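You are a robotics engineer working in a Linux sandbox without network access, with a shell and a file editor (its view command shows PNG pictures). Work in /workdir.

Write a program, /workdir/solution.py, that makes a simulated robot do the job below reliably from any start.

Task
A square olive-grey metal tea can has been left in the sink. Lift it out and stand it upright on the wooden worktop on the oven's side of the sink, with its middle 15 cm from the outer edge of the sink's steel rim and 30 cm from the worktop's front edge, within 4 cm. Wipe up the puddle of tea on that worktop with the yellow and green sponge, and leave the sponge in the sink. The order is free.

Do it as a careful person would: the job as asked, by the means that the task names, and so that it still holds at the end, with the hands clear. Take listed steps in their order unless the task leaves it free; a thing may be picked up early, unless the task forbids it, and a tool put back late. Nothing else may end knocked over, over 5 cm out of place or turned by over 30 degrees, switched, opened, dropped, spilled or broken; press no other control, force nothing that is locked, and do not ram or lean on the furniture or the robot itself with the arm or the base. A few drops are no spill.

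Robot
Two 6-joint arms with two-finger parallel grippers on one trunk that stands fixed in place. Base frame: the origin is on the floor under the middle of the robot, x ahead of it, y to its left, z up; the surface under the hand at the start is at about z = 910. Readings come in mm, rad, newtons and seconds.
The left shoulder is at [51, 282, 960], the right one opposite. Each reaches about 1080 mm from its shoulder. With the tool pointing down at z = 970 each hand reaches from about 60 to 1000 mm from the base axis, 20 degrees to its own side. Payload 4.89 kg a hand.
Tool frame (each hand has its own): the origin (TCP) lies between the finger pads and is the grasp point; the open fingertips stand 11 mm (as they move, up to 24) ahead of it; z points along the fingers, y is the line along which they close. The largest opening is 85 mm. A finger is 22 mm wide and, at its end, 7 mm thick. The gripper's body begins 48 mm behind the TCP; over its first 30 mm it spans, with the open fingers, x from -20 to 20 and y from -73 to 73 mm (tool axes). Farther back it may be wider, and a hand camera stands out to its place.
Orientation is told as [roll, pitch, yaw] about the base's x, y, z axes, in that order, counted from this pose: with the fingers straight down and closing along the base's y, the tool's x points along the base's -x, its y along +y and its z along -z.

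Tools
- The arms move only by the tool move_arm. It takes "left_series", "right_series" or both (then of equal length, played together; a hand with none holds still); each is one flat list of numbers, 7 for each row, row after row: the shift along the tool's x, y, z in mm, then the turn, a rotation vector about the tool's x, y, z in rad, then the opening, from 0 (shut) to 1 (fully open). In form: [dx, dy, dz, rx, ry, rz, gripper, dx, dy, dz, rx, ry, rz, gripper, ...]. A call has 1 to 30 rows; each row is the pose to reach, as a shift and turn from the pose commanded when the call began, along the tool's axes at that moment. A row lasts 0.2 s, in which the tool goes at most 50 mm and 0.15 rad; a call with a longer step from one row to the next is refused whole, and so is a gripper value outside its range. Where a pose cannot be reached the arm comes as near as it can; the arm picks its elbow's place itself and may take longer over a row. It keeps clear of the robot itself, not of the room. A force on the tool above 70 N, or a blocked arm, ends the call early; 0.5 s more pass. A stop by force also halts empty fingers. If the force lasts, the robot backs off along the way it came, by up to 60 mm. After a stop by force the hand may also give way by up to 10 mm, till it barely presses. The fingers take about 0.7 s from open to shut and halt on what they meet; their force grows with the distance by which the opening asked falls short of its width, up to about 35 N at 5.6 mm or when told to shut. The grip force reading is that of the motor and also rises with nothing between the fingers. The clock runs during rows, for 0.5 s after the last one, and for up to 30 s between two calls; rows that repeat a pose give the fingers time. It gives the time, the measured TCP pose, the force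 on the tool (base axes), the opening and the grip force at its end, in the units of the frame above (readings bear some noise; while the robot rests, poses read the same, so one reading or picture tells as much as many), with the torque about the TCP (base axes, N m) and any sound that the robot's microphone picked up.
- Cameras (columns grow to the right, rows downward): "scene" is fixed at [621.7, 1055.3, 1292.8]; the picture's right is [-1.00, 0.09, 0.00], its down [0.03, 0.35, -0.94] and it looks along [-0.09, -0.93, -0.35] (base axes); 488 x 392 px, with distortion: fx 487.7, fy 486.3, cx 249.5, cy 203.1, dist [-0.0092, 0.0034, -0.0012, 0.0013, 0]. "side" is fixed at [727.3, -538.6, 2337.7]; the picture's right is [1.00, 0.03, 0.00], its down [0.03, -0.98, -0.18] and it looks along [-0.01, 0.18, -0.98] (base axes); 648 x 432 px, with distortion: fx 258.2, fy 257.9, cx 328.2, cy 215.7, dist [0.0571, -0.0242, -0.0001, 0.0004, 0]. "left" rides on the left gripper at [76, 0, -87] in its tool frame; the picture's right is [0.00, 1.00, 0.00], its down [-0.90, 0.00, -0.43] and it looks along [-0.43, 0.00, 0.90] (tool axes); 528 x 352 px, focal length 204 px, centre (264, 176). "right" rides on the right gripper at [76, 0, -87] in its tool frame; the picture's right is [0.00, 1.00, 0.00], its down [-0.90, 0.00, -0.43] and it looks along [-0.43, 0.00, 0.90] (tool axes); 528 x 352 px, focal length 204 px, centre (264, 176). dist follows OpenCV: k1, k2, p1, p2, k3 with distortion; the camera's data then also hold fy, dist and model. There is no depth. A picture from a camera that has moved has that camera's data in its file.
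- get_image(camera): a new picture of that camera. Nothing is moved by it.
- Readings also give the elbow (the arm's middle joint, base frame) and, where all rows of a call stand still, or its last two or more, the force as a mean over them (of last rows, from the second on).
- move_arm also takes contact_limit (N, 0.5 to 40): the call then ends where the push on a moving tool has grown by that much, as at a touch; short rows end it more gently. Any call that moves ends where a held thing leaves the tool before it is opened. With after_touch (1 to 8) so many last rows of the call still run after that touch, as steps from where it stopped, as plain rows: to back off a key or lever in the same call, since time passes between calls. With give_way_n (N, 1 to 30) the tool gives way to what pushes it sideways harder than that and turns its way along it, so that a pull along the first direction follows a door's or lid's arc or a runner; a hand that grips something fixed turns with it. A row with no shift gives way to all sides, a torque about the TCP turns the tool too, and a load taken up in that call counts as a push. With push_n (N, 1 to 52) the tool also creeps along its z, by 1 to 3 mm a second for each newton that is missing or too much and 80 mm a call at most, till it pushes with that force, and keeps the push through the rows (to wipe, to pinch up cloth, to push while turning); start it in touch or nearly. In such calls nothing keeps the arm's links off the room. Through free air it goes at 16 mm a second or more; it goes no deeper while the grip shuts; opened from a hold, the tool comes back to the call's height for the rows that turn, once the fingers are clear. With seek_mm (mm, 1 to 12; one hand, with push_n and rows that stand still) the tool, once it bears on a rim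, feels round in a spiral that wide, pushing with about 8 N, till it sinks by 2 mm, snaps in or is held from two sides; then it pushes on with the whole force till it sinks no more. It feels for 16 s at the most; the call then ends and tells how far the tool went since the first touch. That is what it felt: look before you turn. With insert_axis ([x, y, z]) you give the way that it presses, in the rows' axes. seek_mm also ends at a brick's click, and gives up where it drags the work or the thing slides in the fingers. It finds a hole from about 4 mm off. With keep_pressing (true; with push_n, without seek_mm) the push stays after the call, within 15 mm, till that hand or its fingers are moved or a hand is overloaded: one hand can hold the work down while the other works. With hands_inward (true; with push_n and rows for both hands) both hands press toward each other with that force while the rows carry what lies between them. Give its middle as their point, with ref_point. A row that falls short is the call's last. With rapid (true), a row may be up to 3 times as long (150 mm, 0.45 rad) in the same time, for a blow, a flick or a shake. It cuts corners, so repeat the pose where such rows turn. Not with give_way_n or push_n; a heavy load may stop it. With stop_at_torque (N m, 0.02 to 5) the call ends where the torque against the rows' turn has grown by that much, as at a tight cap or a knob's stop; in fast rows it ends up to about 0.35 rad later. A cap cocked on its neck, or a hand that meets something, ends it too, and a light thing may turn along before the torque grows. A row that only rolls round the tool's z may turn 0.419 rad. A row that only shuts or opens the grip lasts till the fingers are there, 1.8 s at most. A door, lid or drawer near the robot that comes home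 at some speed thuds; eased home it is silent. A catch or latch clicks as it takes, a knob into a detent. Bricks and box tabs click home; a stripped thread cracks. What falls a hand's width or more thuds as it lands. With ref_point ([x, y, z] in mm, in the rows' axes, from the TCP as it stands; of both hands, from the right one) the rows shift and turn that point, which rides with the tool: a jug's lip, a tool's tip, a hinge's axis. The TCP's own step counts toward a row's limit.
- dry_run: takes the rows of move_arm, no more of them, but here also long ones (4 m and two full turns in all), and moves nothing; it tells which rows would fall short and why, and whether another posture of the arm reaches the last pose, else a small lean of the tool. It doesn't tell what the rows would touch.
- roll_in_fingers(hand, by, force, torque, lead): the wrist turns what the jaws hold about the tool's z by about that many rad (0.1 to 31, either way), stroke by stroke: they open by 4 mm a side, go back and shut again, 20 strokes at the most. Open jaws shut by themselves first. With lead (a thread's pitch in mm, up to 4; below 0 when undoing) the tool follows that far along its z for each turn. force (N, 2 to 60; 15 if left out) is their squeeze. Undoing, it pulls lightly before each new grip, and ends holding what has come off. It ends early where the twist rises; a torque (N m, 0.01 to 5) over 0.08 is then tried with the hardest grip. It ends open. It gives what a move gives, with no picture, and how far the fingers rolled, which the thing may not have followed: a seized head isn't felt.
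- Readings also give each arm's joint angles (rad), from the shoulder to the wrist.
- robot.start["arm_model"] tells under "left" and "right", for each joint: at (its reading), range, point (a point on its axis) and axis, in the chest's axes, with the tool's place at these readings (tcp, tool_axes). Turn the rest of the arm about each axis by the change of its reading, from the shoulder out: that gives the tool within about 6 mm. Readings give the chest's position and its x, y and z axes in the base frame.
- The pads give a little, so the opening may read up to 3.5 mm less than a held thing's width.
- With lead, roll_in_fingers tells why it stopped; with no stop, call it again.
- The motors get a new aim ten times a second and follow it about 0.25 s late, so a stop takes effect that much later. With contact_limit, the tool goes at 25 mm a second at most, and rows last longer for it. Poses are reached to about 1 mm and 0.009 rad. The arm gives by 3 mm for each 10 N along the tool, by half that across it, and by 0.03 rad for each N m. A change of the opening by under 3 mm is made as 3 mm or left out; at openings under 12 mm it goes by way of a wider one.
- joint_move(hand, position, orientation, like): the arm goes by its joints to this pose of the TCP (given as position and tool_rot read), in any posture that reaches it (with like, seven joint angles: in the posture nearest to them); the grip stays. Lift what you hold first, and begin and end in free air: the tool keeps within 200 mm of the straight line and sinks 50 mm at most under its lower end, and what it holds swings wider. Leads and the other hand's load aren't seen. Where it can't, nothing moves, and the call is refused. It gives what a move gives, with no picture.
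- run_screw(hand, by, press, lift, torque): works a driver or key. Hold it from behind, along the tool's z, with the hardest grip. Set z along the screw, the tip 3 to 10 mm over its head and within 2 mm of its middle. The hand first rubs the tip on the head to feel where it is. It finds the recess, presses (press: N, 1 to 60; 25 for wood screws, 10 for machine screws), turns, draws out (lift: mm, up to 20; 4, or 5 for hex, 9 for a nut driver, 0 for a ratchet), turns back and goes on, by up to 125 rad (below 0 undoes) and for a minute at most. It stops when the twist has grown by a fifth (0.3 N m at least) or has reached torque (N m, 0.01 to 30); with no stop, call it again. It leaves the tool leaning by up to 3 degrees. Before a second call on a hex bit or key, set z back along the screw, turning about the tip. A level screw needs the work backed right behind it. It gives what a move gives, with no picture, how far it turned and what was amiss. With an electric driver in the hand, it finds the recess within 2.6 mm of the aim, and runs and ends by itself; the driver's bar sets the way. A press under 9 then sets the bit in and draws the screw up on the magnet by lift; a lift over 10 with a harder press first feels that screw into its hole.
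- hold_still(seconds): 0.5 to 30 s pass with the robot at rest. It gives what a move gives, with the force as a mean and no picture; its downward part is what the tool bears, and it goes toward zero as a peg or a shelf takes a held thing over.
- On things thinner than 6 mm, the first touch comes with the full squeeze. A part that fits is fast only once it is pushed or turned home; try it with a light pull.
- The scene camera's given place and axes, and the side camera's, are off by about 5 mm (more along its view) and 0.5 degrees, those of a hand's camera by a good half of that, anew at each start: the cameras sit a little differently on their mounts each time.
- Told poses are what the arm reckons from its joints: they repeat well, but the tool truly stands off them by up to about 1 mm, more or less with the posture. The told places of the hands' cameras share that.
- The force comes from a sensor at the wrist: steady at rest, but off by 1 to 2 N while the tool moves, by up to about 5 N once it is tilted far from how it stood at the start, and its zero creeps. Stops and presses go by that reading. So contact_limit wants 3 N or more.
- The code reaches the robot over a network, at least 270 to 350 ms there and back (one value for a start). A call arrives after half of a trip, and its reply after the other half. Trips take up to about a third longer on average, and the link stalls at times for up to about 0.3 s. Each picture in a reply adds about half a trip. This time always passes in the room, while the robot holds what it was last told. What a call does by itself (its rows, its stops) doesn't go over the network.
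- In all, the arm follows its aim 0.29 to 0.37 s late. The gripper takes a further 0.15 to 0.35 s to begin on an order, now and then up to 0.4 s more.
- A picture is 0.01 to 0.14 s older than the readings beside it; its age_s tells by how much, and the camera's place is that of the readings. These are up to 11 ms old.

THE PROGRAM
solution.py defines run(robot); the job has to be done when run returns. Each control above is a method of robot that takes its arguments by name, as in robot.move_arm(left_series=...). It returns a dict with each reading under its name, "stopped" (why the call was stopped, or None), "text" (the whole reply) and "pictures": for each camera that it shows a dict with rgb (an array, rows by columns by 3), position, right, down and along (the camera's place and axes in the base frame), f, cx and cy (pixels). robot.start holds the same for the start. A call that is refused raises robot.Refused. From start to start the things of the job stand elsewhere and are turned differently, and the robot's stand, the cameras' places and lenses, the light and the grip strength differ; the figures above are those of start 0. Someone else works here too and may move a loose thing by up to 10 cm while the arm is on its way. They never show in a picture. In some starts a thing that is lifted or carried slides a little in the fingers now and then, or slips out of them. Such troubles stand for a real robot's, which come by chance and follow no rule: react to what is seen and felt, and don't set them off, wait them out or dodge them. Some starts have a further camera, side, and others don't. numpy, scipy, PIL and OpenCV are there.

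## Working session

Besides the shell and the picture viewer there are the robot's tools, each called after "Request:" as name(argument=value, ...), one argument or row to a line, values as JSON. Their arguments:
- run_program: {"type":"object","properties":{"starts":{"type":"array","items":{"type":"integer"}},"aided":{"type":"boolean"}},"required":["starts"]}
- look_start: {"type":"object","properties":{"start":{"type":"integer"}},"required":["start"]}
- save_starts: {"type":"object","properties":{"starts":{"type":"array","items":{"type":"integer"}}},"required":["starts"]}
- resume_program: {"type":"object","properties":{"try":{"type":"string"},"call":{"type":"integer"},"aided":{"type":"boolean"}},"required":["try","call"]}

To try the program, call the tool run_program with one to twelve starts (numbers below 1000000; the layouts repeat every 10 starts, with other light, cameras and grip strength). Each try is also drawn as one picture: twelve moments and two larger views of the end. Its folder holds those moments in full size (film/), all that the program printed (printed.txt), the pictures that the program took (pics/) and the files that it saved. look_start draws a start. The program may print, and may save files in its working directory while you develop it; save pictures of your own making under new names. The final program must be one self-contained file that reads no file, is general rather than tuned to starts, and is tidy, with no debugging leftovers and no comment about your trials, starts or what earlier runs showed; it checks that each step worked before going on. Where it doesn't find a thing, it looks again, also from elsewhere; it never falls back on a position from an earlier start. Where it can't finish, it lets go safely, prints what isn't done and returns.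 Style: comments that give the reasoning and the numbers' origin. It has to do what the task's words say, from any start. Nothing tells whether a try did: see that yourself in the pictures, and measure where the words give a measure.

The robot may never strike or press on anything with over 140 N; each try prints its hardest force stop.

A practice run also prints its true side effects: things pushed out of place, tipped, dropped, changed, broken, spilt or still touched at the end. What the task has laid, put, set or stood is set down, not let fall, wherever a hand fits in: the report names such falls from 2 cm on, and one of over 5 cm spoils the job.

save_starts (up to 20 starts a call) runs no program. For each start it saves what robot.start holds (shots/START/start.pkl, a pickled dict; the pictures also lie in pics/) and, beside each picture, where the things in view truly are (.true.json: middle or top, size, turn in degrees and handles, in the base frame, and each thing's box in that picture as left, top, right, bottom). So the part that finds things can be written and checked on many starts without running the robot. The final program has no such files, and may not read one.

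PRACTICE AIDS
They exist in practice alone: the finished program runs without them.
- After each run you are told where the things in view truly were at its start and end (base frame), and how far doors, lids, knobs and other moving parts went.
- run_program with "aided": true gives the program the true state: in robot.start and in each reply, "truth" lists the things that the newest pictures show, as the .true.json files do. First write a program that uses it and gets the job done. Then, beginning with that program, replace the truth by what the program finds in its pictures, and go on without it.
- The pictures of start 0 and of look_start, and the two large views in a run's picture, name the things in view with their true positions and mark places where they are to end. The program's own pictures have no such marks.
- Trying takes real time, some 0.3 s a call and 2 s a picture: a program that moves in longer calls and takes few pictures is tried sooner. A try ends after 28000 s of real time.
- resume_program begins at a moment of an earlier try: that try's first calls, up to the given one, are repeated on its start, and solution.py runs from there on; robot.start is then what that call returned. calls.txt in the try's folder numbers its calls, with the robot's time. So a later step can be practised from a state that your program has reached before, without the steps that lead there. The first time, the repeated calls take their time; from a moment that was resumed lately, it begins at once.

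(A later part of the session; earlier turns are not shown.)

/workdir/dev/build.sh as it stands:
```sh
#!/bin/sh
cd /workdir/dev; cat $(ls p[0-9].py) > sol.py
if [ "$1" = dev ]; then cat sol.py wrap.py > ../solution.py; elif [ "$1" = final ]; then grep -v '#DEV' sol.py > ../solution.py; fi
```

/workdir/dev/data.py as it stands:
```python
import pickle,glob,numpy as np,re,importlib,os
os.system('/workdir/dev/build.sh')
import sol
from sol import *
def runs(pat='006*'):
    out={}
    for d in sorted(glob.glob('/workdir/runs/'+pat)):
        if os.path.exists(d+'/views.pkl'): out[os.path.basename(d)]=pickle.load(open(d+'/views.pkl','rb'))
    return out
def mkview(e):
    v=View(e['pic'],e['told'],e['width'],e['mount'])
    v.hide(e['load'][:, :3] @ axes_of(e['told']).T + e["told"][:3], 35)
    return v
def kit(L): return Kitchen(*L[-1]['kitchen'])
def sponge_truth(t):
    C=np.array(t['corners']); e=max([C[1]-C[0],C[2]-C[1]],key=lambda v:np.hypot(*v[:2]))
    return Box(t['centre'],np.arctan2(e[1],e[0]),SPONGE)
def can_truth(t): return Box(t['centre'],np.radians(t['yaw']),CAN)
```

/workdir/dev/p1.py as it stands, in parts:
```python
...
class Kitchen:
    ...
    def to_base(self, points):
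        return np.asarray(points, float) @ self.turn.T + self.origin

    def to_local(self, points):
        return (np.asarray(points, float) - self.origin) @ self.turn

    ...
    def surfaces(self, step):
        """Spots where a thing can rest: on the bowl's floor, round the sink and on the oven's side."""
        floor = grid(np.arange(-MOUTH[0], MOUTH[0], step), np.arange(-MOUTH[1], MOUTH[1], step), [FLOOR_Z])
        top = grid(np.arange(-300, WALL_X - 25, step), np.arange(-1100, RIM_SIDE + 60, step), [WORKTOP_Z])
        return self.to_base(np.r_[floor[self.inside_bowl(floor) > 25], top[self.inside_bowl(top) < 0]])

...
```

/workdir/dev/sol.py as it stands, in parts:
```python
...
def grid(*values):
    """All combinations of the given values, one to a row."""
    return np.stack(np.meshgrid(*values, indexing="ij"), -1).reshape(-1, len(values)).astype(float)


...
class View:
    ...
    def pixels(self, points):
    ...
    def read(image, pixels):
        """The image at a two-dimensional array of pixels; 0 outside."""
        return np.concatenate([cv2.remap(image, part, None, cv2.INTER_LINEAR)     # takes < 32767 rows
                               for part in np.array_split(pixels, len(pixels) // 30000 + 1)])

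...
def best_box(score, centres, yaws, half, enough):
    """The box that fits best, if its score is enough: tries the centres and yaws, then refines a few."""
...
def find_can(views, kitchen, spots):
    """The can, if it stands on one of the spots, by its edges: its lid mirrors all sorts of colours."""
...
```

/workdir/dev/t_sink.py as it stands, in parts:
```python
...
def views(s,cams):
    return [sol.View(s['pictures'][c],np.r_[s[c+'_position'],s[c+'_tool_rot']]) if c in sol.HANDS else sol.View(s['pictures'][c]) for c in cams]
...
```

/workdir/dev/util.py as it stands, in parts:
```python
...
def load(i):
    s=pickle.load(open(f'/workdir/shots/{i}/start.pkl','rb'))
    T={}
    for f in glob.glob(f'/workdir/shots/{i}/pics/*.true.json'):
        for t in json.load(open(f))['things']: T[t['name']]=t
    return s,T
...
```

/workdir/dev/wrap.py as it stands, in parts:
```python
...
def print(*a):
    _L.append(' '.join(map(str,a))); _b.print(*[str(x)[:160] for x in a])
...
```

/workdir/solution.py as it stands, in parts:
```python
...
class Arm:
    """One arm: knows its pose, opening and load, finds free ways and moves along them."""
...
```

Request:
run_program(
  starts=[70,71,72,73,74,75,76,77,78,79],
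)

```text
start 70: the program ran to its end; ended at 139 s after 60 calls; force stops 0; side effects: none; picture: runs/010_start70/film.png
truly, at the start (base frame, mm): olive tea tin middle [578.0, 302.0, 787.0], turned 177.0 degrees; right kitchen unit worktop top [638.0, -547.0, 910.0], turned -90.0 degrees; sponge middle [624.0, -180.0, 926.0]; sink bowl inside top [643.0, 350.0, 740.0], turned -90.0 degrees; tap spout middle [800.0, 350.0, 1182.0], turned to 0.0 degrees (shut 0.0, open 60.0); tap lever middle [878.0, 290.0, 982.0], turned to -0.0 degrees (shut 0.0, open 40.0); oven mode dial middle [315.0, -145.0, 806.0], turned to 0.0 degrees (shut 0.0, open 270.0)
truly, at the end (base frame, mm): olive tea tin middle [630.0, -67.0, 957.0], turned 180.0 degrees; right kitchen unit worktop top [638.0, -547.0, 910.0], turned -90.0 degrees; sponge middle [705.0, 230.0, 756.0]; sink bowl inside top [643.0, 350.0, 740.0], turned -90.0 degrees; oven temperature dial middle [315.0, -485.0, 806.0], turned to 0.0 degrees (shut 0.0, open 260.0); tea towel middle [500.0, -682.0, 913.0], its own corners [[667.0, -796.0, 911.0], [665.0, -791.0, 913.0], [658.0, -792.0, 914.0], [654.0, -792.0, 916.0]], 26% lying open
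truly, parts that move: tap spout turns from 0 (shut) to 60 (open) degrees: 0 at the start, 0 to 0 on the way, 0 at the end; tap lever turns from 0 (shut) to 40 (open) degrees: -0 at the start, -0 to -0 on the way, -0 at the end; oven mode dial turns from 0 (shut) to 270 (open) degrees: 0 at the start, 0 to 0 on the way, 0 at the end; oven temperature dial turns from 0 (shut) to 260 (open) degrees: 0 at the start, 0 to 0 on the way, 0 at the end; oven door turns from 0 (shut) to 88 (open) degrees: -0 at the start, -0 to -0 on the way, -0 at the end; right kitchen unit sink cupboard door turns from 0 (shut) to 94 (open) degrees: 0 at the start, 0 to 0 on the way, 0 at the end
The job is done.
calls 60 t 139.1 cpu 13 wipes 1 goal [630. -70. 910.] sinkq 0.27

start 71: the program ran to its end; ended at 139 s after 60 calls; force stops 0; side effects: none; picture: runs/010_start71/film.png
truly, at the start (base frame, mm): olive tea tin middle [636.0, 400.0, 787.0], turned 111.0 degrees; right kitchen unit worktop top [688.0, -547.0, 910.0], turned -90.0 degrees; sponge middle [660.0, -503.0, 926.0]; sink bowl inside top [693.0, 350.0, 740.0], turned -90.0 degrees; oven mode dial middle [365.0, -145.0, 806.0], turned to 0.0 degrees (shut 0.0, open 270.0)
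truly, at the end (base frame, mm): olive tea tin middle [680.0, -71.0, 957.0], turned 106.0 degrees; right kitchen unit worktop top [688.0, -547.0, 910.0], turned -90.0 degrees; sponge middle [631.0, 229.0, 756.0]; sink bowl inside top [693.0, 350.0, 740.0], turned -90.0 degrees; oven temperature dial middle [365.0, -485.0, 806.0], turned to 0.0 degrees (shut 0.0, open 260.0); tea towel middle [550.0, -682.0, 913.0], its own corners [[717.0, -796.0, 911.0], [715.0, -791.0, 913.0], [708.0, -792.0, 914.0], [704.0, -792.0, 916.0]], 26% lying open
truly, parts that move: oven mode dial turns from 0 (shut) to 270 (open) degrees: 0 at the start, 0 to 0 on the way, 0 at the end; oven temperature dial turns from 0 (shut) to 260 (open) degrees: 0 at the start, 0 to 0 on the way, 0 at the end; tap spout turns from 0 (shut) to 60 (open) degrees: 0 at the start, 0 to 0 on the way, 0 at the end; tap lever turns from 0 (shut) to 40 (open) degrees: -0 at the start, -0 to -0 on the way, -0 at the end; oven door turns from 0 (shut) to 88 (open) degrees: -0 at the start, -0 to -0 on the way, -0 at the end; right kitchen unit sink cupboard door turns from 0 (shut) to 94 (open) degrees: 0 at the start, 0 to 0 on the way, 0 at the end
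The job is done.
calls 60 t 139.2 cpu 11 wipes 1 goal [679. -71. 910.] sinkq 0.29

start 72: the program ran to its end; ended at 145 s after 58 calls; force stops 0; side effects: none; picture: runs/010_start72/film.png
truly, at the start (base frame, mm): olive tea tin middle [606.0, 409.0, 787.0], turned 140.0 degrees; right kitchen unit worktop top [688.0, -547.0, 910.0], turned -90.0 degrees; sponge middle [757.0, -268.0, 926.0]; sink bowl inside top [693.0, 350.0, 740.0], turned -90.0 degrees; tap spout middle [850.0, 350.0, 1182.0], turned to 0.0 degrees (shut 0.0, open 60.0); oven mode dial middle [365.0, -145.0, 806.0], turned to 0.0 degrees (shut 0.0, open 270.0)
truly, at the end (base frame, mm): olive tea tin middle [680.0, -70.0, 957.0], turned 121.0 degrees; right kitchen unit worktop top [688.0, -547.0, 910.0], turned -90.0 degrees; sponge middle [662.0, 231.0, 756.0]; sink bowl inside top [693.0, 350.0, 740.0], turned -90.0 degrees; oven temperature dial middle [365.0, -485.0, 806.0], turned to 0.0 degrees (shut 0.0, open 260.0); tea towel middle [550.0, -681.0, 913.0], its own corners [[717.0, -795.0, 911.0], [715.0, -791.0, 913.0], [709.0, -792.0, 914.0], [704.0, -792.0, 916.0]], 26% lying open
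truly, parts that move: tap spout turns from 0 (shut) to 60 (open) degrees: 0 at the start, 0 to 0 on the way, 0 at the end; oven mode dial turns from 0 (shut) to 270 (open) degrees: 0 at the start, 0 to 0 on the way, 0 at the end; oven temperature dial turns from 0 (shut) to 260 (open) degrees: 0 at the start, 0 to 0 on the way, 0 at the end; tap lever turns from 0 (shut) to 40 (open) degrees: -0 at the start, -0 to -0 on the way, -0 at the end; oven door turns from 0 (shut) to 88 (open) degrees: -0 at the start, -0 to -0 on the way, -0 at the end
The job is done.
calls 58 t 144.6 cpu 13 wipes 1 goal [681. -69. 910.] sinkq 0.27

start 73: the program ran to its end; ended at 181 s after 72 calls; force stops 0; side effects: none; picture: runs/010_start73/film.png
truly, at the start (base frame, mm): olive tea tin middle [632.0, 286.0, 787.0], turned 116.0 degrees; right kitchen unit worktop top [688.0, -447.0, 910.0], turned -90.0 degrees; sponge middle [617.0, -351.0, 926.0]; sink bowl inside top [693.0, 450.0, 740.0], turned -90.0 degrees; tap spout middle [850.0, 450.0, 1182.0], turned to 0.0 degrees (shut 0.0, open 60.0); oven mode dial middle [365.0, -45.0, 806.0], turned to 0.0 degrees (shut 0.0, open 270.0)
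truly, at the end (base frame, mm): olive tea tin middle [678.0, 32.0, 957.0], turned 120.0 degrees; right kitchen unit worktop top [688.0, -447.0, 910.0], turned -90.0 degrees; sponge middle [630.0, 532.0, 756.0]; sink bowl inside top [693.0, 450.0, 740.0], turned -90.0 degrees; tea towel middle [550.0, -582.0, 913.0], its own corners [[717.0, -696.0, 911.0], [715.0, -691.0, 913.0], [708.0, -692.0, 914.0], [704.0, -692.0, 916.0]], 26% lying open; oven temperature dial middle [365.0, -385.0, 806.0], turned to 0.0 degrees (shut 0.0, open 260.0)
truly, parts that move: tap spout turns from 0 (shut) to 60 (open) degrees: 0 at the start, 0 to 0 on the way, 0 at the end; oven mode dial turns from 0 (shut) to 270 (open) degrees: 0 at the start, 0 to 0 on the way, 0 at the end; oven temperature dial turns from 0 (shut) to 260 (open) degrees: 0 at the start, 0 to 0 on the way, 0 at the end; tap lever turns from 0 (shut) to 40 (open) degrees: -0 at the start, -0 to -0 on the way, -0 at the end; oven door turns from 0 (shut) to 88 (open) degrees: -0 at the start, -0 to -0 on the way, -0 at the end; right kitchen unit sink cupboard door turns from 0 (shut) to 94 (open) degrees: 0 at the start, 0 to 0 on the way, 0 at the end
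The job is done.
calls 72 t 180.7 cpu 17 wipes 1 goal [678.  31. 910.] sinkq 0.31

start 74: the program ran to its end; ended at 144 s after 61 calls; force stops 0; side effects: none; picture: runs/010_start74/film.png
truly, at the start (base frame, mm): olive tea tin middle [669.0, 419.0, 787.0], turned 26.0 degrees; right kitchen unit worktop top [688.0, -497.0, 910.0], turned -90.0 degrees; sponge middle [444.0, -363.0, 926.0]; sink bowl inside top [693.0, 400.0, 740.0], turned -90.0 degrees; tap spout middle [850.0, 400.0, 1182.0], turned to 0.0 degrees (shut 0.0, open 60.0); tap lever middle [928.0, 341.0, 982.0], turned to -0.0 degrees (shut 0.0, open 40.0); plug middle [922.0, 590.0, 926.0], turned -90.0 degrees; oven mode dial middle [365.0, -95.0, 806.0], turned to 0.0 degrees (shut 0.0, open 270.0)
truly, at the end (base frame, mm): olive tea tin middle [682.0, -19.0, 957.0], turned 30.0 degrees; right kitchen unit worktop top [688.0, -497.0, 910.0], turned -90.0 degrees; sponge middle [786.0, 278.0, 756.0]; sink bowl inside top [693.0, 400.0, 740.0], turned -90.0 degrees; oven temperature dial middle [365.0, -435.0, 806.0], turned to 0.0 degrees (shut 0.0, open 260.0); tea towel middle [550.0, -631.0, 913.0], its own corners [[717.0, -745.0, 911.0], [715.0, -741.0, 913.0], [709.0, -742.0, 914.0], [704.0, -742.0, 916.0]], 26% lying open
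truly, parts that move: tap spout turns from 0 (shut) to 60 (open) degrees: 0 at the start, 0 to 0 on the way, 0 at the end; tap lever turns from 0 (shut) to 40 (open) degrees: -0 at the start, -0 to -0 on the way, -0 at the end; oven mode dial turns from 0 (shut) to 270 (open) degrees: 0 at the start, 0 to 0 on the way, 0 at the end; oven temperature dial turns from 0 (shut) to 260 (open) degrees: 0 at the start, 0 to 0 on the way, 0 at the end; oven door turns from 0 (shut) to 88 (open) degrees: -0 at the start, -0 to -0 on the way, -0 at the end
The job is done.
calls 61 t 144.0 cpu 14 wipes 1 goal [680. -21. 910.] sinkq 0.3

start 75: the program ran to its end; ended at 155 s after 64 calls; force stops 0; side effects: none; picture: runs/010_start75/film.png
truly, at the start (base frame, mm): olive tea tin middle [612.0, 251.0, 787.0], turned 105.0 degrees; right kitchen unit worktop top [688.0, -497.0, 910.0], turned -90.0 degrees; sponge middle [800.0, -153.0, 926.0]; sink bowl inside top [693.0, 400.0, 740.0], turned -90.0 degrees; tap spout middle [850.0, 400.0, 1182.0], turned to 0.0 degrees (shut 0.0, open 60.0); tap lever middle [928.0, 340.0, 982.0], turned to -0.0 degrees (shut 0.0, open 40.0); oven mode dial middle [365.0, -95.0, 806.0], turned to 0.0 degrees (shut 0.0, open 270.0)
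truly, at the end (base frame, mm): olive tea tin middle [683.0, -23.0, 957.0], turned 105.0 degrees; right kitchen unit worktop top [688.0, -497.0, 910.0], turned -90.0 degrees; sponge middle [783.0, 278.0, 756.0]; sink bowl inside top [693.0, 400.0, 740.0], turned -90.0 degrees; oven temperature dial middle [365.0, -435.0, 806.0], turned to 0.0 degrees (shut 0.0, open 260.0); tea towel middle [550.0, -632.0, 913.0], its own corners [[717.0, -746.0, 911.0], [715.0, -741.0, 913.0], [708.0, -742.0, 914.0], [704.0, -742.0, 916.0]], 26% lying open
truly, parts that move: tap spout turns from 0 (shut) to 60 (open) degrees: 0 at the start, 0 to 0 on the way, 0 at the end; tap lever turns from 0 (shut) to 40 (open) degrees: -0 at the start, -0 to -0 on the way, -0 at the end; oven mode dial turns from 0 (shut) to 270 (open) degrees: 0 at the start, 0 to 0 on the way, 0 at the end; oven temperature dial turns from 0 (shut) to 260 (open) degrees: 0 at the start, 0 to 0 on the way, 0 at the end; oven door turns from 0 (shut) to 88 (open) degrees: -0 at the start, -0 to -0 on the way, -0 at the end; right kitchen unit sink cupboard door turns from 0 (shut) to 94 (open) degrees: 0 at the start, 0 to 0 on the way, 0 at the end
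The sponge is 6 mm from where it was expected.
The job is done.
calls 64 t 154.4 cpu 18 wipes 1 goal [682. -18. 910.] sinkq 0.23

start 76: the program ran to its end; ended at 148 s after 61 calls; force stops 0; side effects: none; picture: runs/010_start76/film.png
truly, at the start (base frame, mm): olive tea tin middle [844.0, 227.0, 787.0], turned 47.0 degrees; right kitchen unit worktop top [738.0, -547.0, 910.0], turned -90.0 degrees; sponge middle [816.0, -351.0, 926.0]; sink bowl inside top [743.0, 350.0, 740.0], turned -90.0 degrees; tap spout middle [900.0, 350.0, 1182.0], turned to 0.0 degrees (shut 0.0, open 60.0); oven mode dial middle [415.0, -145.0, 806.0], turned to 0.0 degrees (shut 0.0, open 270.0)
truly, at the end (base frame, mm): olive tea tin middle [731.0, -75.0, 957.0], turned 45.0 degrees; right kitchen unit worktop top [738.0, -547.0, 910.0], turned -90.0 degrees; sponge middle [652.0, 227.0, 756.0]; sink bowl inside top [743.0, 350.0, 740.0], turned -90.0 degrees; oven temperature dial middle [415.0, -485.0, 806.0], turned to 0.0 degrees (shut 0.0, open 260.0)
truly, parts that move: tap spout turns from 0 (shut) to 60 (open) degrees: 0 at the start, 0 to 0 on the way, 0 at the end; oven mode dial turns from 0 (shut) to 270 (open) degrees: 0 at the start, 0 to 0 on the way, 0 at the end; oven temperature dial turns from 0 (shut) to 260 (open) degrees: 0 at the start, 0 to 0 on the way, 0 at the end; tap lever turns from 0 (shut) to 40 (open) degrees: -0 at the start, -0 to -0 on the way, -0 at the end; oven door turns from 0 (shut) to 88 (open) degrees: -0 at the start, -0 to -0 on the way, -0 at the end
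The job is done.
calls 61 t 148.0 cpu 12 wipes 1 goal [730. -73. 910.] sinkq 0.26

start 77: the program ran to its end; ended at 146 s after 62 calls; force stops 0; side effects: none; picture: runs/010_start77/film.png
truly, at the start (base frame, mm): olive tea tin middle [685.0, 298.0, 787.0], turned -74.0 degrees; right kitchen unit worktop top [638.0, -597.0, 910.0], turned -90.0 degrees; sponge middle [593.0, -551.0, 926.0]; sink bowl inside top [643.0, 300.0, 740.0], turned -90.0 degrees; oven mode dial middle [315.0, -195.0, 806.0], turned to 0.0 degrees (shut 0.0, open 270.0)
truly, at the end (base frame, mm): olive tea tin middle [631.0, -119.0, 957.0], turned -75.0 degrees; right kitchen unit worktop top [638.0, -597.0, 910.0], turned -90.0 degrees; sponge middle [582.0, 178.0, 756.0]; sink bowl inside top [643.0, 300.0, 740.0], turned -90.0 degrees; oven temperature dial middle [315.0, -535.0, 806.0], turned to 0.0 degrees (shut 0.0, open 260.0); bar of soap middle [510.0, 710.0, 925.0], turned 100.0 degrees; tea towel middle [500.0, -732.0, 913.0], its own corners [[667.0, -846.0, 911.0], [665.0, -841.0, 913.0], [658.0, -842.0, 914.0], [654.0, -842.0, 916.0]], 26% lying open
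truly, parts that move: oven mode dial turns from 0 (shut) to 270 (open) degrees: 0 at the start, 0 to 0 on the way, 0 at the end; oven temperature dial turns from 0 (shut) to 260 (open) degrees: 0 at the start, 0 to 0 on the way, 0 at the end; tap spout turns from 0 (shut) to 60 (open) degrees: 0 at the start, 0 to 0 on the way, 0 at the end; tap lever turns from 0 (shut) to 40 (open) degrees: -0 at the start, -0 to -0 on the way, -0 at the end; oven door turns from 0 (shut) to 88 (open) degrees: -0 at the start, -0 to -0 on the way, -0 at the end
The job is done.
calls 62 t 146.1 cpu 11 wipes 1 goal [ 629. -120.  910.] sinkq 0.3

start 78: the program ran to its end; ended at 135 s after 58 calls; force stops 0; side effects: none; picture: runs/010_start78/film.png
truly, at the start (base frame, mm): olive tea tin middle [616.0, -238.0, 787.0], turned 11.0 degrees; right kitchen unit worktop top [738.0, -1197.0, 910.0], turned -90.0 degrees; sponge middle [731.0, -1050.0, 926.0]; sink bowl inside top [743.0, -300.0, 740.0], turned -90.0 degrees; bar of soap middle [610.0, 110.0, 925.0], turned 100.0 degrees; oven mode dial middle [415.0, -795.0, 806.0], turned to 0.0 degrees (shut 0.0, open 270.0); kettle switch middle [673.0, 293.0, 948.0], turned to 0.0 degrees (shut 0.0, open 14.0)
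truly, at the end (base frame, mm): olive tea tin middle [728.0, -719.0, 957.0], turned 16.0 degrees; right kitchen unit worktop top [738.0, -1197.0, 910.0], turned -90.0 degrees; sponge middle [833.0, -219.0, 756.0]; sink bowl inside top [743.0, -300.0, 740.0], turned -90.0 degrees; mug middle [570.0, 470.0, 957.0], turned 90.0 degrees
truly, parts that move: oven mode dial turns from 0 (shut) to 270 (open) degrees: 0 at the start, 0 to 0 on the way, 0 at the end; kettle switch turns from 0 (shut) to 14 (open) degrees: 0 at the start, 0 to 0 on the way, 0 at the end; tap spout turns from 0 (shut) to 60 (open) degrees: 0 at the start, 0 to 0 on the way, 0 at the end; tap lever turns from 0 (shut) to 40 (open) degrees: -0 at the start, -0 to -0 on the way, -0 at the end; oven temperature dial turns from 0 (shut) to 260 (open) degrees: 0 at the start, 0 to 0 on the way, 0 at the end; oven door turns from 0 (shut) to 88 (open) degrees: -0 at the start, -0 to -0 on the way, -0 at the end; left kitchen unit sink cupboard door turns from 0 (shut) to 94 (open) degrees: 0 at the start, 0 to 0 on the way, 0 at the end
The job is done.
calls 58 t 134.6 cpu 10 wipes 1 goal [ 730. -719.  910.] sinkq 0.32

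start 79: the program ran to its end; ended at 155 s after 62 calls; force stops 0; side effects: none; picture: runs/010_start79/film.png
truly, at the start (base frame, mm): olive tea tin middle [862.0, 268.0, 787.0], turned -40.0 degrees; right kitchen unit worktop top [738.0, -597.0, 910.0], turned -90.0 degrees; sponge middle [589.0, -426.0, 926.0]; sink bowl inside top [743.0, 300.0, 740.0], turned -90.0 degrees; oven mode dial middle [415.0, -195.0, 806.0], turned to 0.0 degrees (shut 0.0, open 270.0); tap spout middle [900.0, 300.0, 1182.0], turned to 0.0 degrees (shut 0.0, open 60.0)
truly, at the end (base frame, mm): olive tea tin middle [728.0, -118.0, 957.0], turned -60.0 degrees; right kitchen unit worktop top [738.0, -597.0, 910.0], turned -90.0 degrees; sponge middle [648.0, 181.0, 756.0]; sink bowl inside top [743.0, 300.0, 740.0], turned -90.0 degrees; oven temperature dial middle [415.0, -535.0, 806.0], turned to 0.0 degrees (shut 0.0, open 260.0)
truly, parts that move: oven mode dial turns from 0 (shut) to 270 (open) degrees: 0 at the start, 0 to 0 on the way, 0 at the end; tap spout turns from 0 (shut) to 60 (open) degrees: 0 at the start, 0 to 0 on the way, 0 at the end; oven temperature dial turns from 0 (shut) to 260 (open) degrees: 0 at the start, 0 to 0 on the way, 0 at the end; tap lever turns from 0 (shut) to 40 (open) degrees: -0 at the start, -0 to -0 on the way, -0 at the end; oven door turns from 0 (shut) to 88 (open) degrees: -0 at the start, -0 to -0 on the way, -0 at the end; right kitchen unit sink cupboard door turns from 0 (shut) to 94 (open) degrees: 0 at the start, 0 to 0 on the way, 0 at the end
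The job is done.
calls 62 t 154.4 cpu 12 wipes 1 goal [ 729. -118.  910.] sinkq 0.25
```

```bash
cd /workdir/dev && grep -h " w 7[0-9]" ../runs/010_start7*/log.txt | awk '{for(i=1;i<=NF;i++) if($i=="w") print $(i+1),$(i+2)}' | sort | uniq -c | sort -k3 -n | sed -n '1,3p;$p'; grep -h TEA ../runs/010_start7*/log.txt | tr '\n' ';' ; cat > t_ba.py <<'E'
from data import *
import sys
R=runs(sys.argv[1]); tiles=[]
for name,L in R.items():
    K=kit(L)
    for k in (4,-2):
        e=L[k]; v=mkview(e)
        xs=np.arange(-300,-40,1.4); ys=np.arange(-715,-455,1.4)
        P=K.to_base(grid(xs,ys,[910])).reshape(len(xs),-1,3); px=v.pixels(P)
        im=v.read(v.rgb,px); free=v.read(v.free,px)>.99
        im=(im*150/np.median(im[...,1][free])*[1,1,1]).clip(0,255).astype(np.uint8) if False else im.astype(np.uint8)
        im[~free]//=3
        im=np.ascontiguousarray(im); cv2.putText(im,f'{name[9:]}:{"before" if k>0 else "after"}',(2,12),0,.45,(255,255,0),1)
        tiles.append(im)
cols=10
while len(tiles)%cols: tiles.append(0*tiles[0])
cv2.imwrite('c.png',np.vstack([np.hstack(tiles[k:k+cols]) for k in range(0,len(tiles),cols)])[...,::-1])
E
python t_ba.py '0[01][07]_start[67]?'
```

```text
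      3 77.5 20.4
      1 78.0 20.5
      2 77.5 20.5
      1 77.5 40.3
TEA 480 [ 470. -241.  910.] view 5;TEA 0  view 7;TEA 0  view 14;TEA 499 [ 518. -241.  910.] view 5;TEA 0  view 7;TEA 0  view 14;TEA 453 [ 521. -241.  910.] view 5;TEA 0  view 7;TEA 0  view 14;TEA 486 [ 519. -141.  910.] view 5;TEA 0  view 7;TEA 0  view 16;TEA 488 [ 517. -192.  910.] view 5;TEA 0  view 7;TEA 0  view 14;TEA 471 [ 521. -191.  910.] view 5;TEA 0  view 8;TEA 0  view 15;TEA 453 [ 569. -240.  910.] view 5;TEA 0  view 7;TEA 0  view 14;TEA 460 [ 468. -289.  910.] view 5;TEA 0  view 7;TEA 0  view 14;TEA 527 [ 570. -893.  910.] view 5;TEA 0  view 7;TEA 0  view 14;TEA 492 [ 571. -291.  910.] view 5;TEA 0  view 7;TEA 0  view 14;
```

View /workdir/dev/c.png

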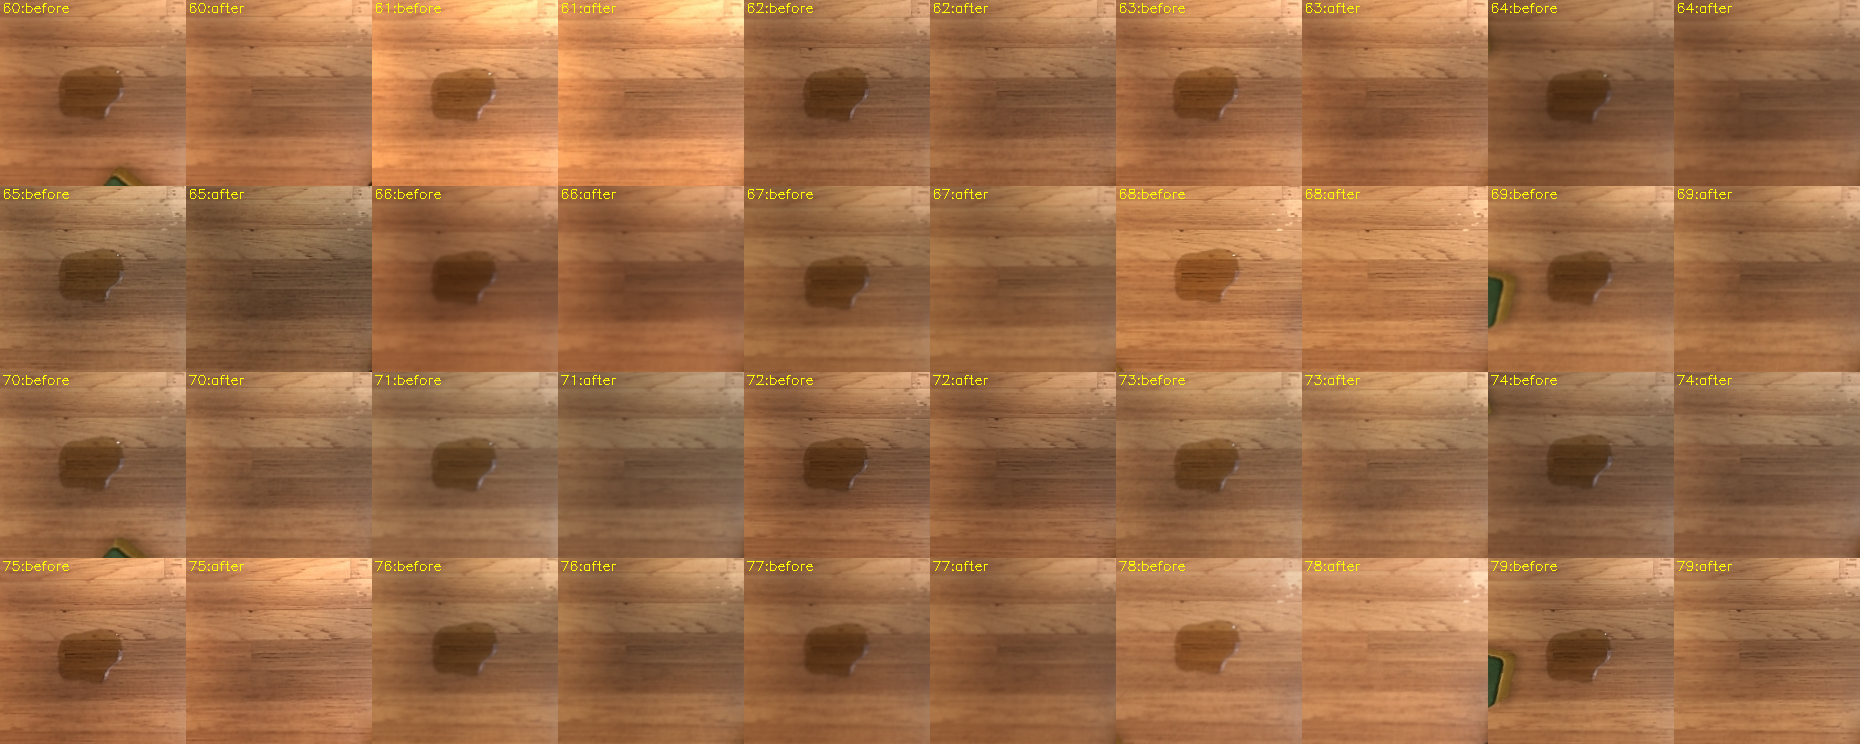

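```bash
cd /workdir/runs && for d in 006_start8 007_start61 007_start62; do echo $d; grep -B4 -A3 -m1 "left the tool" $d/log.txt | cut -c1-230; done 2>&1; ls 006_start8; grep -l "left the tool" */printed.txt */log.txt
```

```text
006_start8
grep: 006_start8/log.txt: No such file or directory
007_start61
  #42 t101.1 left 3r [694.2, 342.9, 860.1] [0.0, -0.353, 0.386] F [0.0, -0.9, 0.3] w 85.2 0.1  
  #43 t104.3 left 11r [709.5, 349.5, 813.0] [0.0, -0.353, 0.386] F [-0.2, -0.1, -0.3] w 85.2 0.1  
  #44 t106.8 left 1r [709.3, 349.5, 813.2] [0.0, -0.353, 0.386] F [0.3, -0.3, 0.2] w 78.0 41.6  
  #45 t108.8 left 5r [709.5, 349.4, 852.6] [0.003, -0.346, 0.384] F [-0.1, -0.5, -1.0] w 78.0 41.5  
  #46 t110.8 left 10r [702.4, 273.8, 926.9] [0.004, -0.347, 0.386] F [0.2, -1.0, 0.4] w 34.5 1.8 stopped in row 6 (left hand): the held thing left the tool; the commanded pose is now the measured one 
  #47 t112.7 left 0r [702.2, 273.7, 926.9] [0.002, -0.347, 0.386] F [0.3, -1.2, 0.4] w 0.0 22.5  
Trouble: the left hand has lost what it held
  #48 t114.6 left 1r [702.2, 273.7, 927.0] [0.002, -0.347, 0.386] F [0.4, -1.0, 0.0] w 85.2 0.1  
007_start62
SIGHT can q0.56 ([603.9, 409.3, 787.5], 48) view 9
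  #38 t97.7 left 3r [603.8, 409.2, 862.7] [0.002, 0.003, 2.405] F [0.0, 0.3, 0.5] w 85.3 0.1  
  #39 t100.8 left 11r [604.2, 409.2, 813.3] [0.002, 0.005, 2.405] F [-0.1, 0.0, 0.5] w 85.3 0.1  
  #40 t103.0 left 1r [604.2, 409.2, 813.7] [0.004, 0.002, 2.405] F [0.0, -0.1, 0.7] w 78.5 23.2  
  #41 t105.0 left 5r [604.0, 409.4, 853.1] [-0.003, 0.0, 2.405] F [0.1, 0.3, -0.2] w 67.3 0.0 stopped in row 5 (left hand): the held thing left the tool; the commanded pose is now the measured one 
  #42 t106.8 left 0r [603.8, 409.1, 858.8] [-0.003, 0.0, 2.405] F [-3.7, -0.9, 14.1] w 0.0 12.9  
Trouble: the left hand has lost what it held
  #43 t109.3 left 1r [603.8, 409.2, 858.3] [-0.002, 0.0, 2.405] F [0.1, 0.1, 0.3] w 85.3 0.2  
calls.txt
film
film.png
pics
printed.txt
solution.py
views.pkl
007_start61/log.txt
007_start62/log.txt
```

```bash
cd /workdir/dev && cat > t_fp.py <<'E'
from data import *
import sys
R=runs('0[01][07]_start[67]?')
for name,L in R.items():
    K=kit(L); V=[mkview(e) for e in L]
    out=[]
    for vs in ([V[4],V[5]],[V[5]],[V[0]],[V[2],V[3],V[4],V[5]]):
        S=K.surfaces(8); S=S[S[:,2]>900]
        b=find_can(vs,K,S); out.append((round(float(best_box.q),2),None if b is None else K.to_local(b.centre)[:2].round().tolist()))
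    print(name,out,flush=True)
E
time python t_fp.py
```

```text
007_start60 [(0.28, None), (0.29, None), (0.28, None), (0.28, None)]
007_start61 [(0.27, None), (0.28, None), (0.28, None), (0.27, None)]
007_start62 [(0.26, None), (0.26, None), (0.27, None), (0.26, None)]
007_start63 [(0.3, None), (0.32, None), (0.34, [-271.0, -934.0]), (0.3, None)]
007_start64 [(0.26, None), (0.32, None), (0.3, None), (0.26, None)]
007_start65 [(0.28, None), (0.28, None), (0.29, None), (0.28, None)]
007_start66 [(0.23, None), (0.26, None), (0.28, None), (0.23, None)]
007_start67 [(0.27, None), (0.3, None), (0.28, None), (0.27, None)]
007_start68 [(0.29, None), (0.32, None), (0.28, None), (0.29, None)]
007_start69 [(0.24, None), (0.36, [-150.0, -713.0]), (0.28, None), (0.27, None)]
010_start70 [(0.26, None), (0.26, None), (0.29, None), (0.26, None)]
010_start71 [(0.26, None), (0.26, None), (0.29, None), (0.26, None)]
010_start72 [(0.27, None), (0.28, None), (0.29, None), (0.27, None)]
010_start73 [(0.26, None), (0.26, None), (0.32, None), (0.26, None)]
010_start74 [(0.28, None), (0.28, None), (0.31, None), (0.28, None)]
010_start75 [(0.34, [-154.0, -993.0]), (0.29, None), (0.34, [-265.0, -891.0]), (0.34, [-154.0, -993.0])]
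010_start76 [(0.26, None), (0.25, None), (0.37, [-1.0, -684.0]), (0.26, None)]
010_start77 [(0.25, None), (0.27, None), (0.26, None), (0.25, None)]
010_start78 [(0.24, None), (0.27, None), (0.24, None), (0.27, None)]
010_start79 [(0.34, [-157.0, -993.0]), (0.34, [-157.0, -993.0]), (0.3, None), (0.34, [-157.0, -993.0])]
real	2m28.304s
user	2m32.618s
sys	0m1.814s
```

```bash
cd /workdir/dev && grep -h "SIGHT can" ../runs/0[01][07]_start[67]?/log.txt | awk '{print $3}' | sort | uniq -c | tr '\n' ' '; cat > sab.py <<'E'

# ---- practice only: lets the load go at a random point of a carry, to exercise the recovery
import os as _os
_play=Arm.play; _S=dict(left=DROPS,d=None,rng=None)
def _p(self,rows,aim,**o):
    rows=np.array(rows,float)
    if _S['rng'] is None: _S['rng']=np.random.default_rng(int(abs(self.robot.start['left_position'][0]*10)))
    is_can=len(self.load)>30
    if len(self.load) and is_can==(WHAT=='can') and _S['left'] and rows.ndim==2 and not o:
        if _S['d'] is None: _S['d']=_S['rng'].uniform(*SPAN)
        run=np.cumsum(np.linalg.norm(np.diff(np.r_[np.zeros((1,3)),rows[:,:3]],axis=0),axis=1))
        if run[-1]>_S['d']:
            k=max(int(np.argmax(run>_S['d']))-1,0); n=len(rows); rows[k:,6]=1; rows=rows[:k+4]
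            aim=self.pose+(aim-self.pose)*len(rows)/n; _S['left']-=1; _S['d']=None
            try: return _play(self,rows,aim,**o)
            finally:
                self.robot.get_image(camera=self.hand)
                t=_T['olive tea tin' if is_can else 'sponge']
                _b.print('DROP at',self.kitchen.to_local(self.told[:3]).round(),'->',self.kitchen.to_local(t['centre']).round(),{k:v for k,v in t.items() if k in('tilt','tilted','up','upright')})
        else: _S['d']-=run[-1]
    return _play(self,rows,aim,**o)
Arm.play=_p
E
./build.sh dev; (echo "DROPS=2; WHAT='can'; SPAN=(60,420)"; cat sab.py) >> ../solution.py; python - <<'E'
import pickle
L=pickle.load(open('/workdir/runs/006_start8/views.pkl','rb')); print(L[-1]['truth']['olive tea tin'])
E
```

```text
      1 q0.40       1 q0.41       3 q0.42       1 q0.43       1 q0.44       5 q0.45       2 q0.46       3 q0.47       4 q0.48       4 q0.49       4 q0.50       6 q0.51       6 q0.52       5 q0.54       1 q0.55       4 q0.56       4 q0.57       2 q0.58       1 q0.59       8 q0.60       4 q0.61       5 q0.62       5 q0.63       5 q0.64       1 q0.65 {'name': 'olive tea tin', 'centre': [693.0, -706.0, 957.0], 'size': [78.0, 78.0, 95.0], 'yaw': 48.0, 'tilt': 0, 'foot_top_z': [910.0, 1005.0]}
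```

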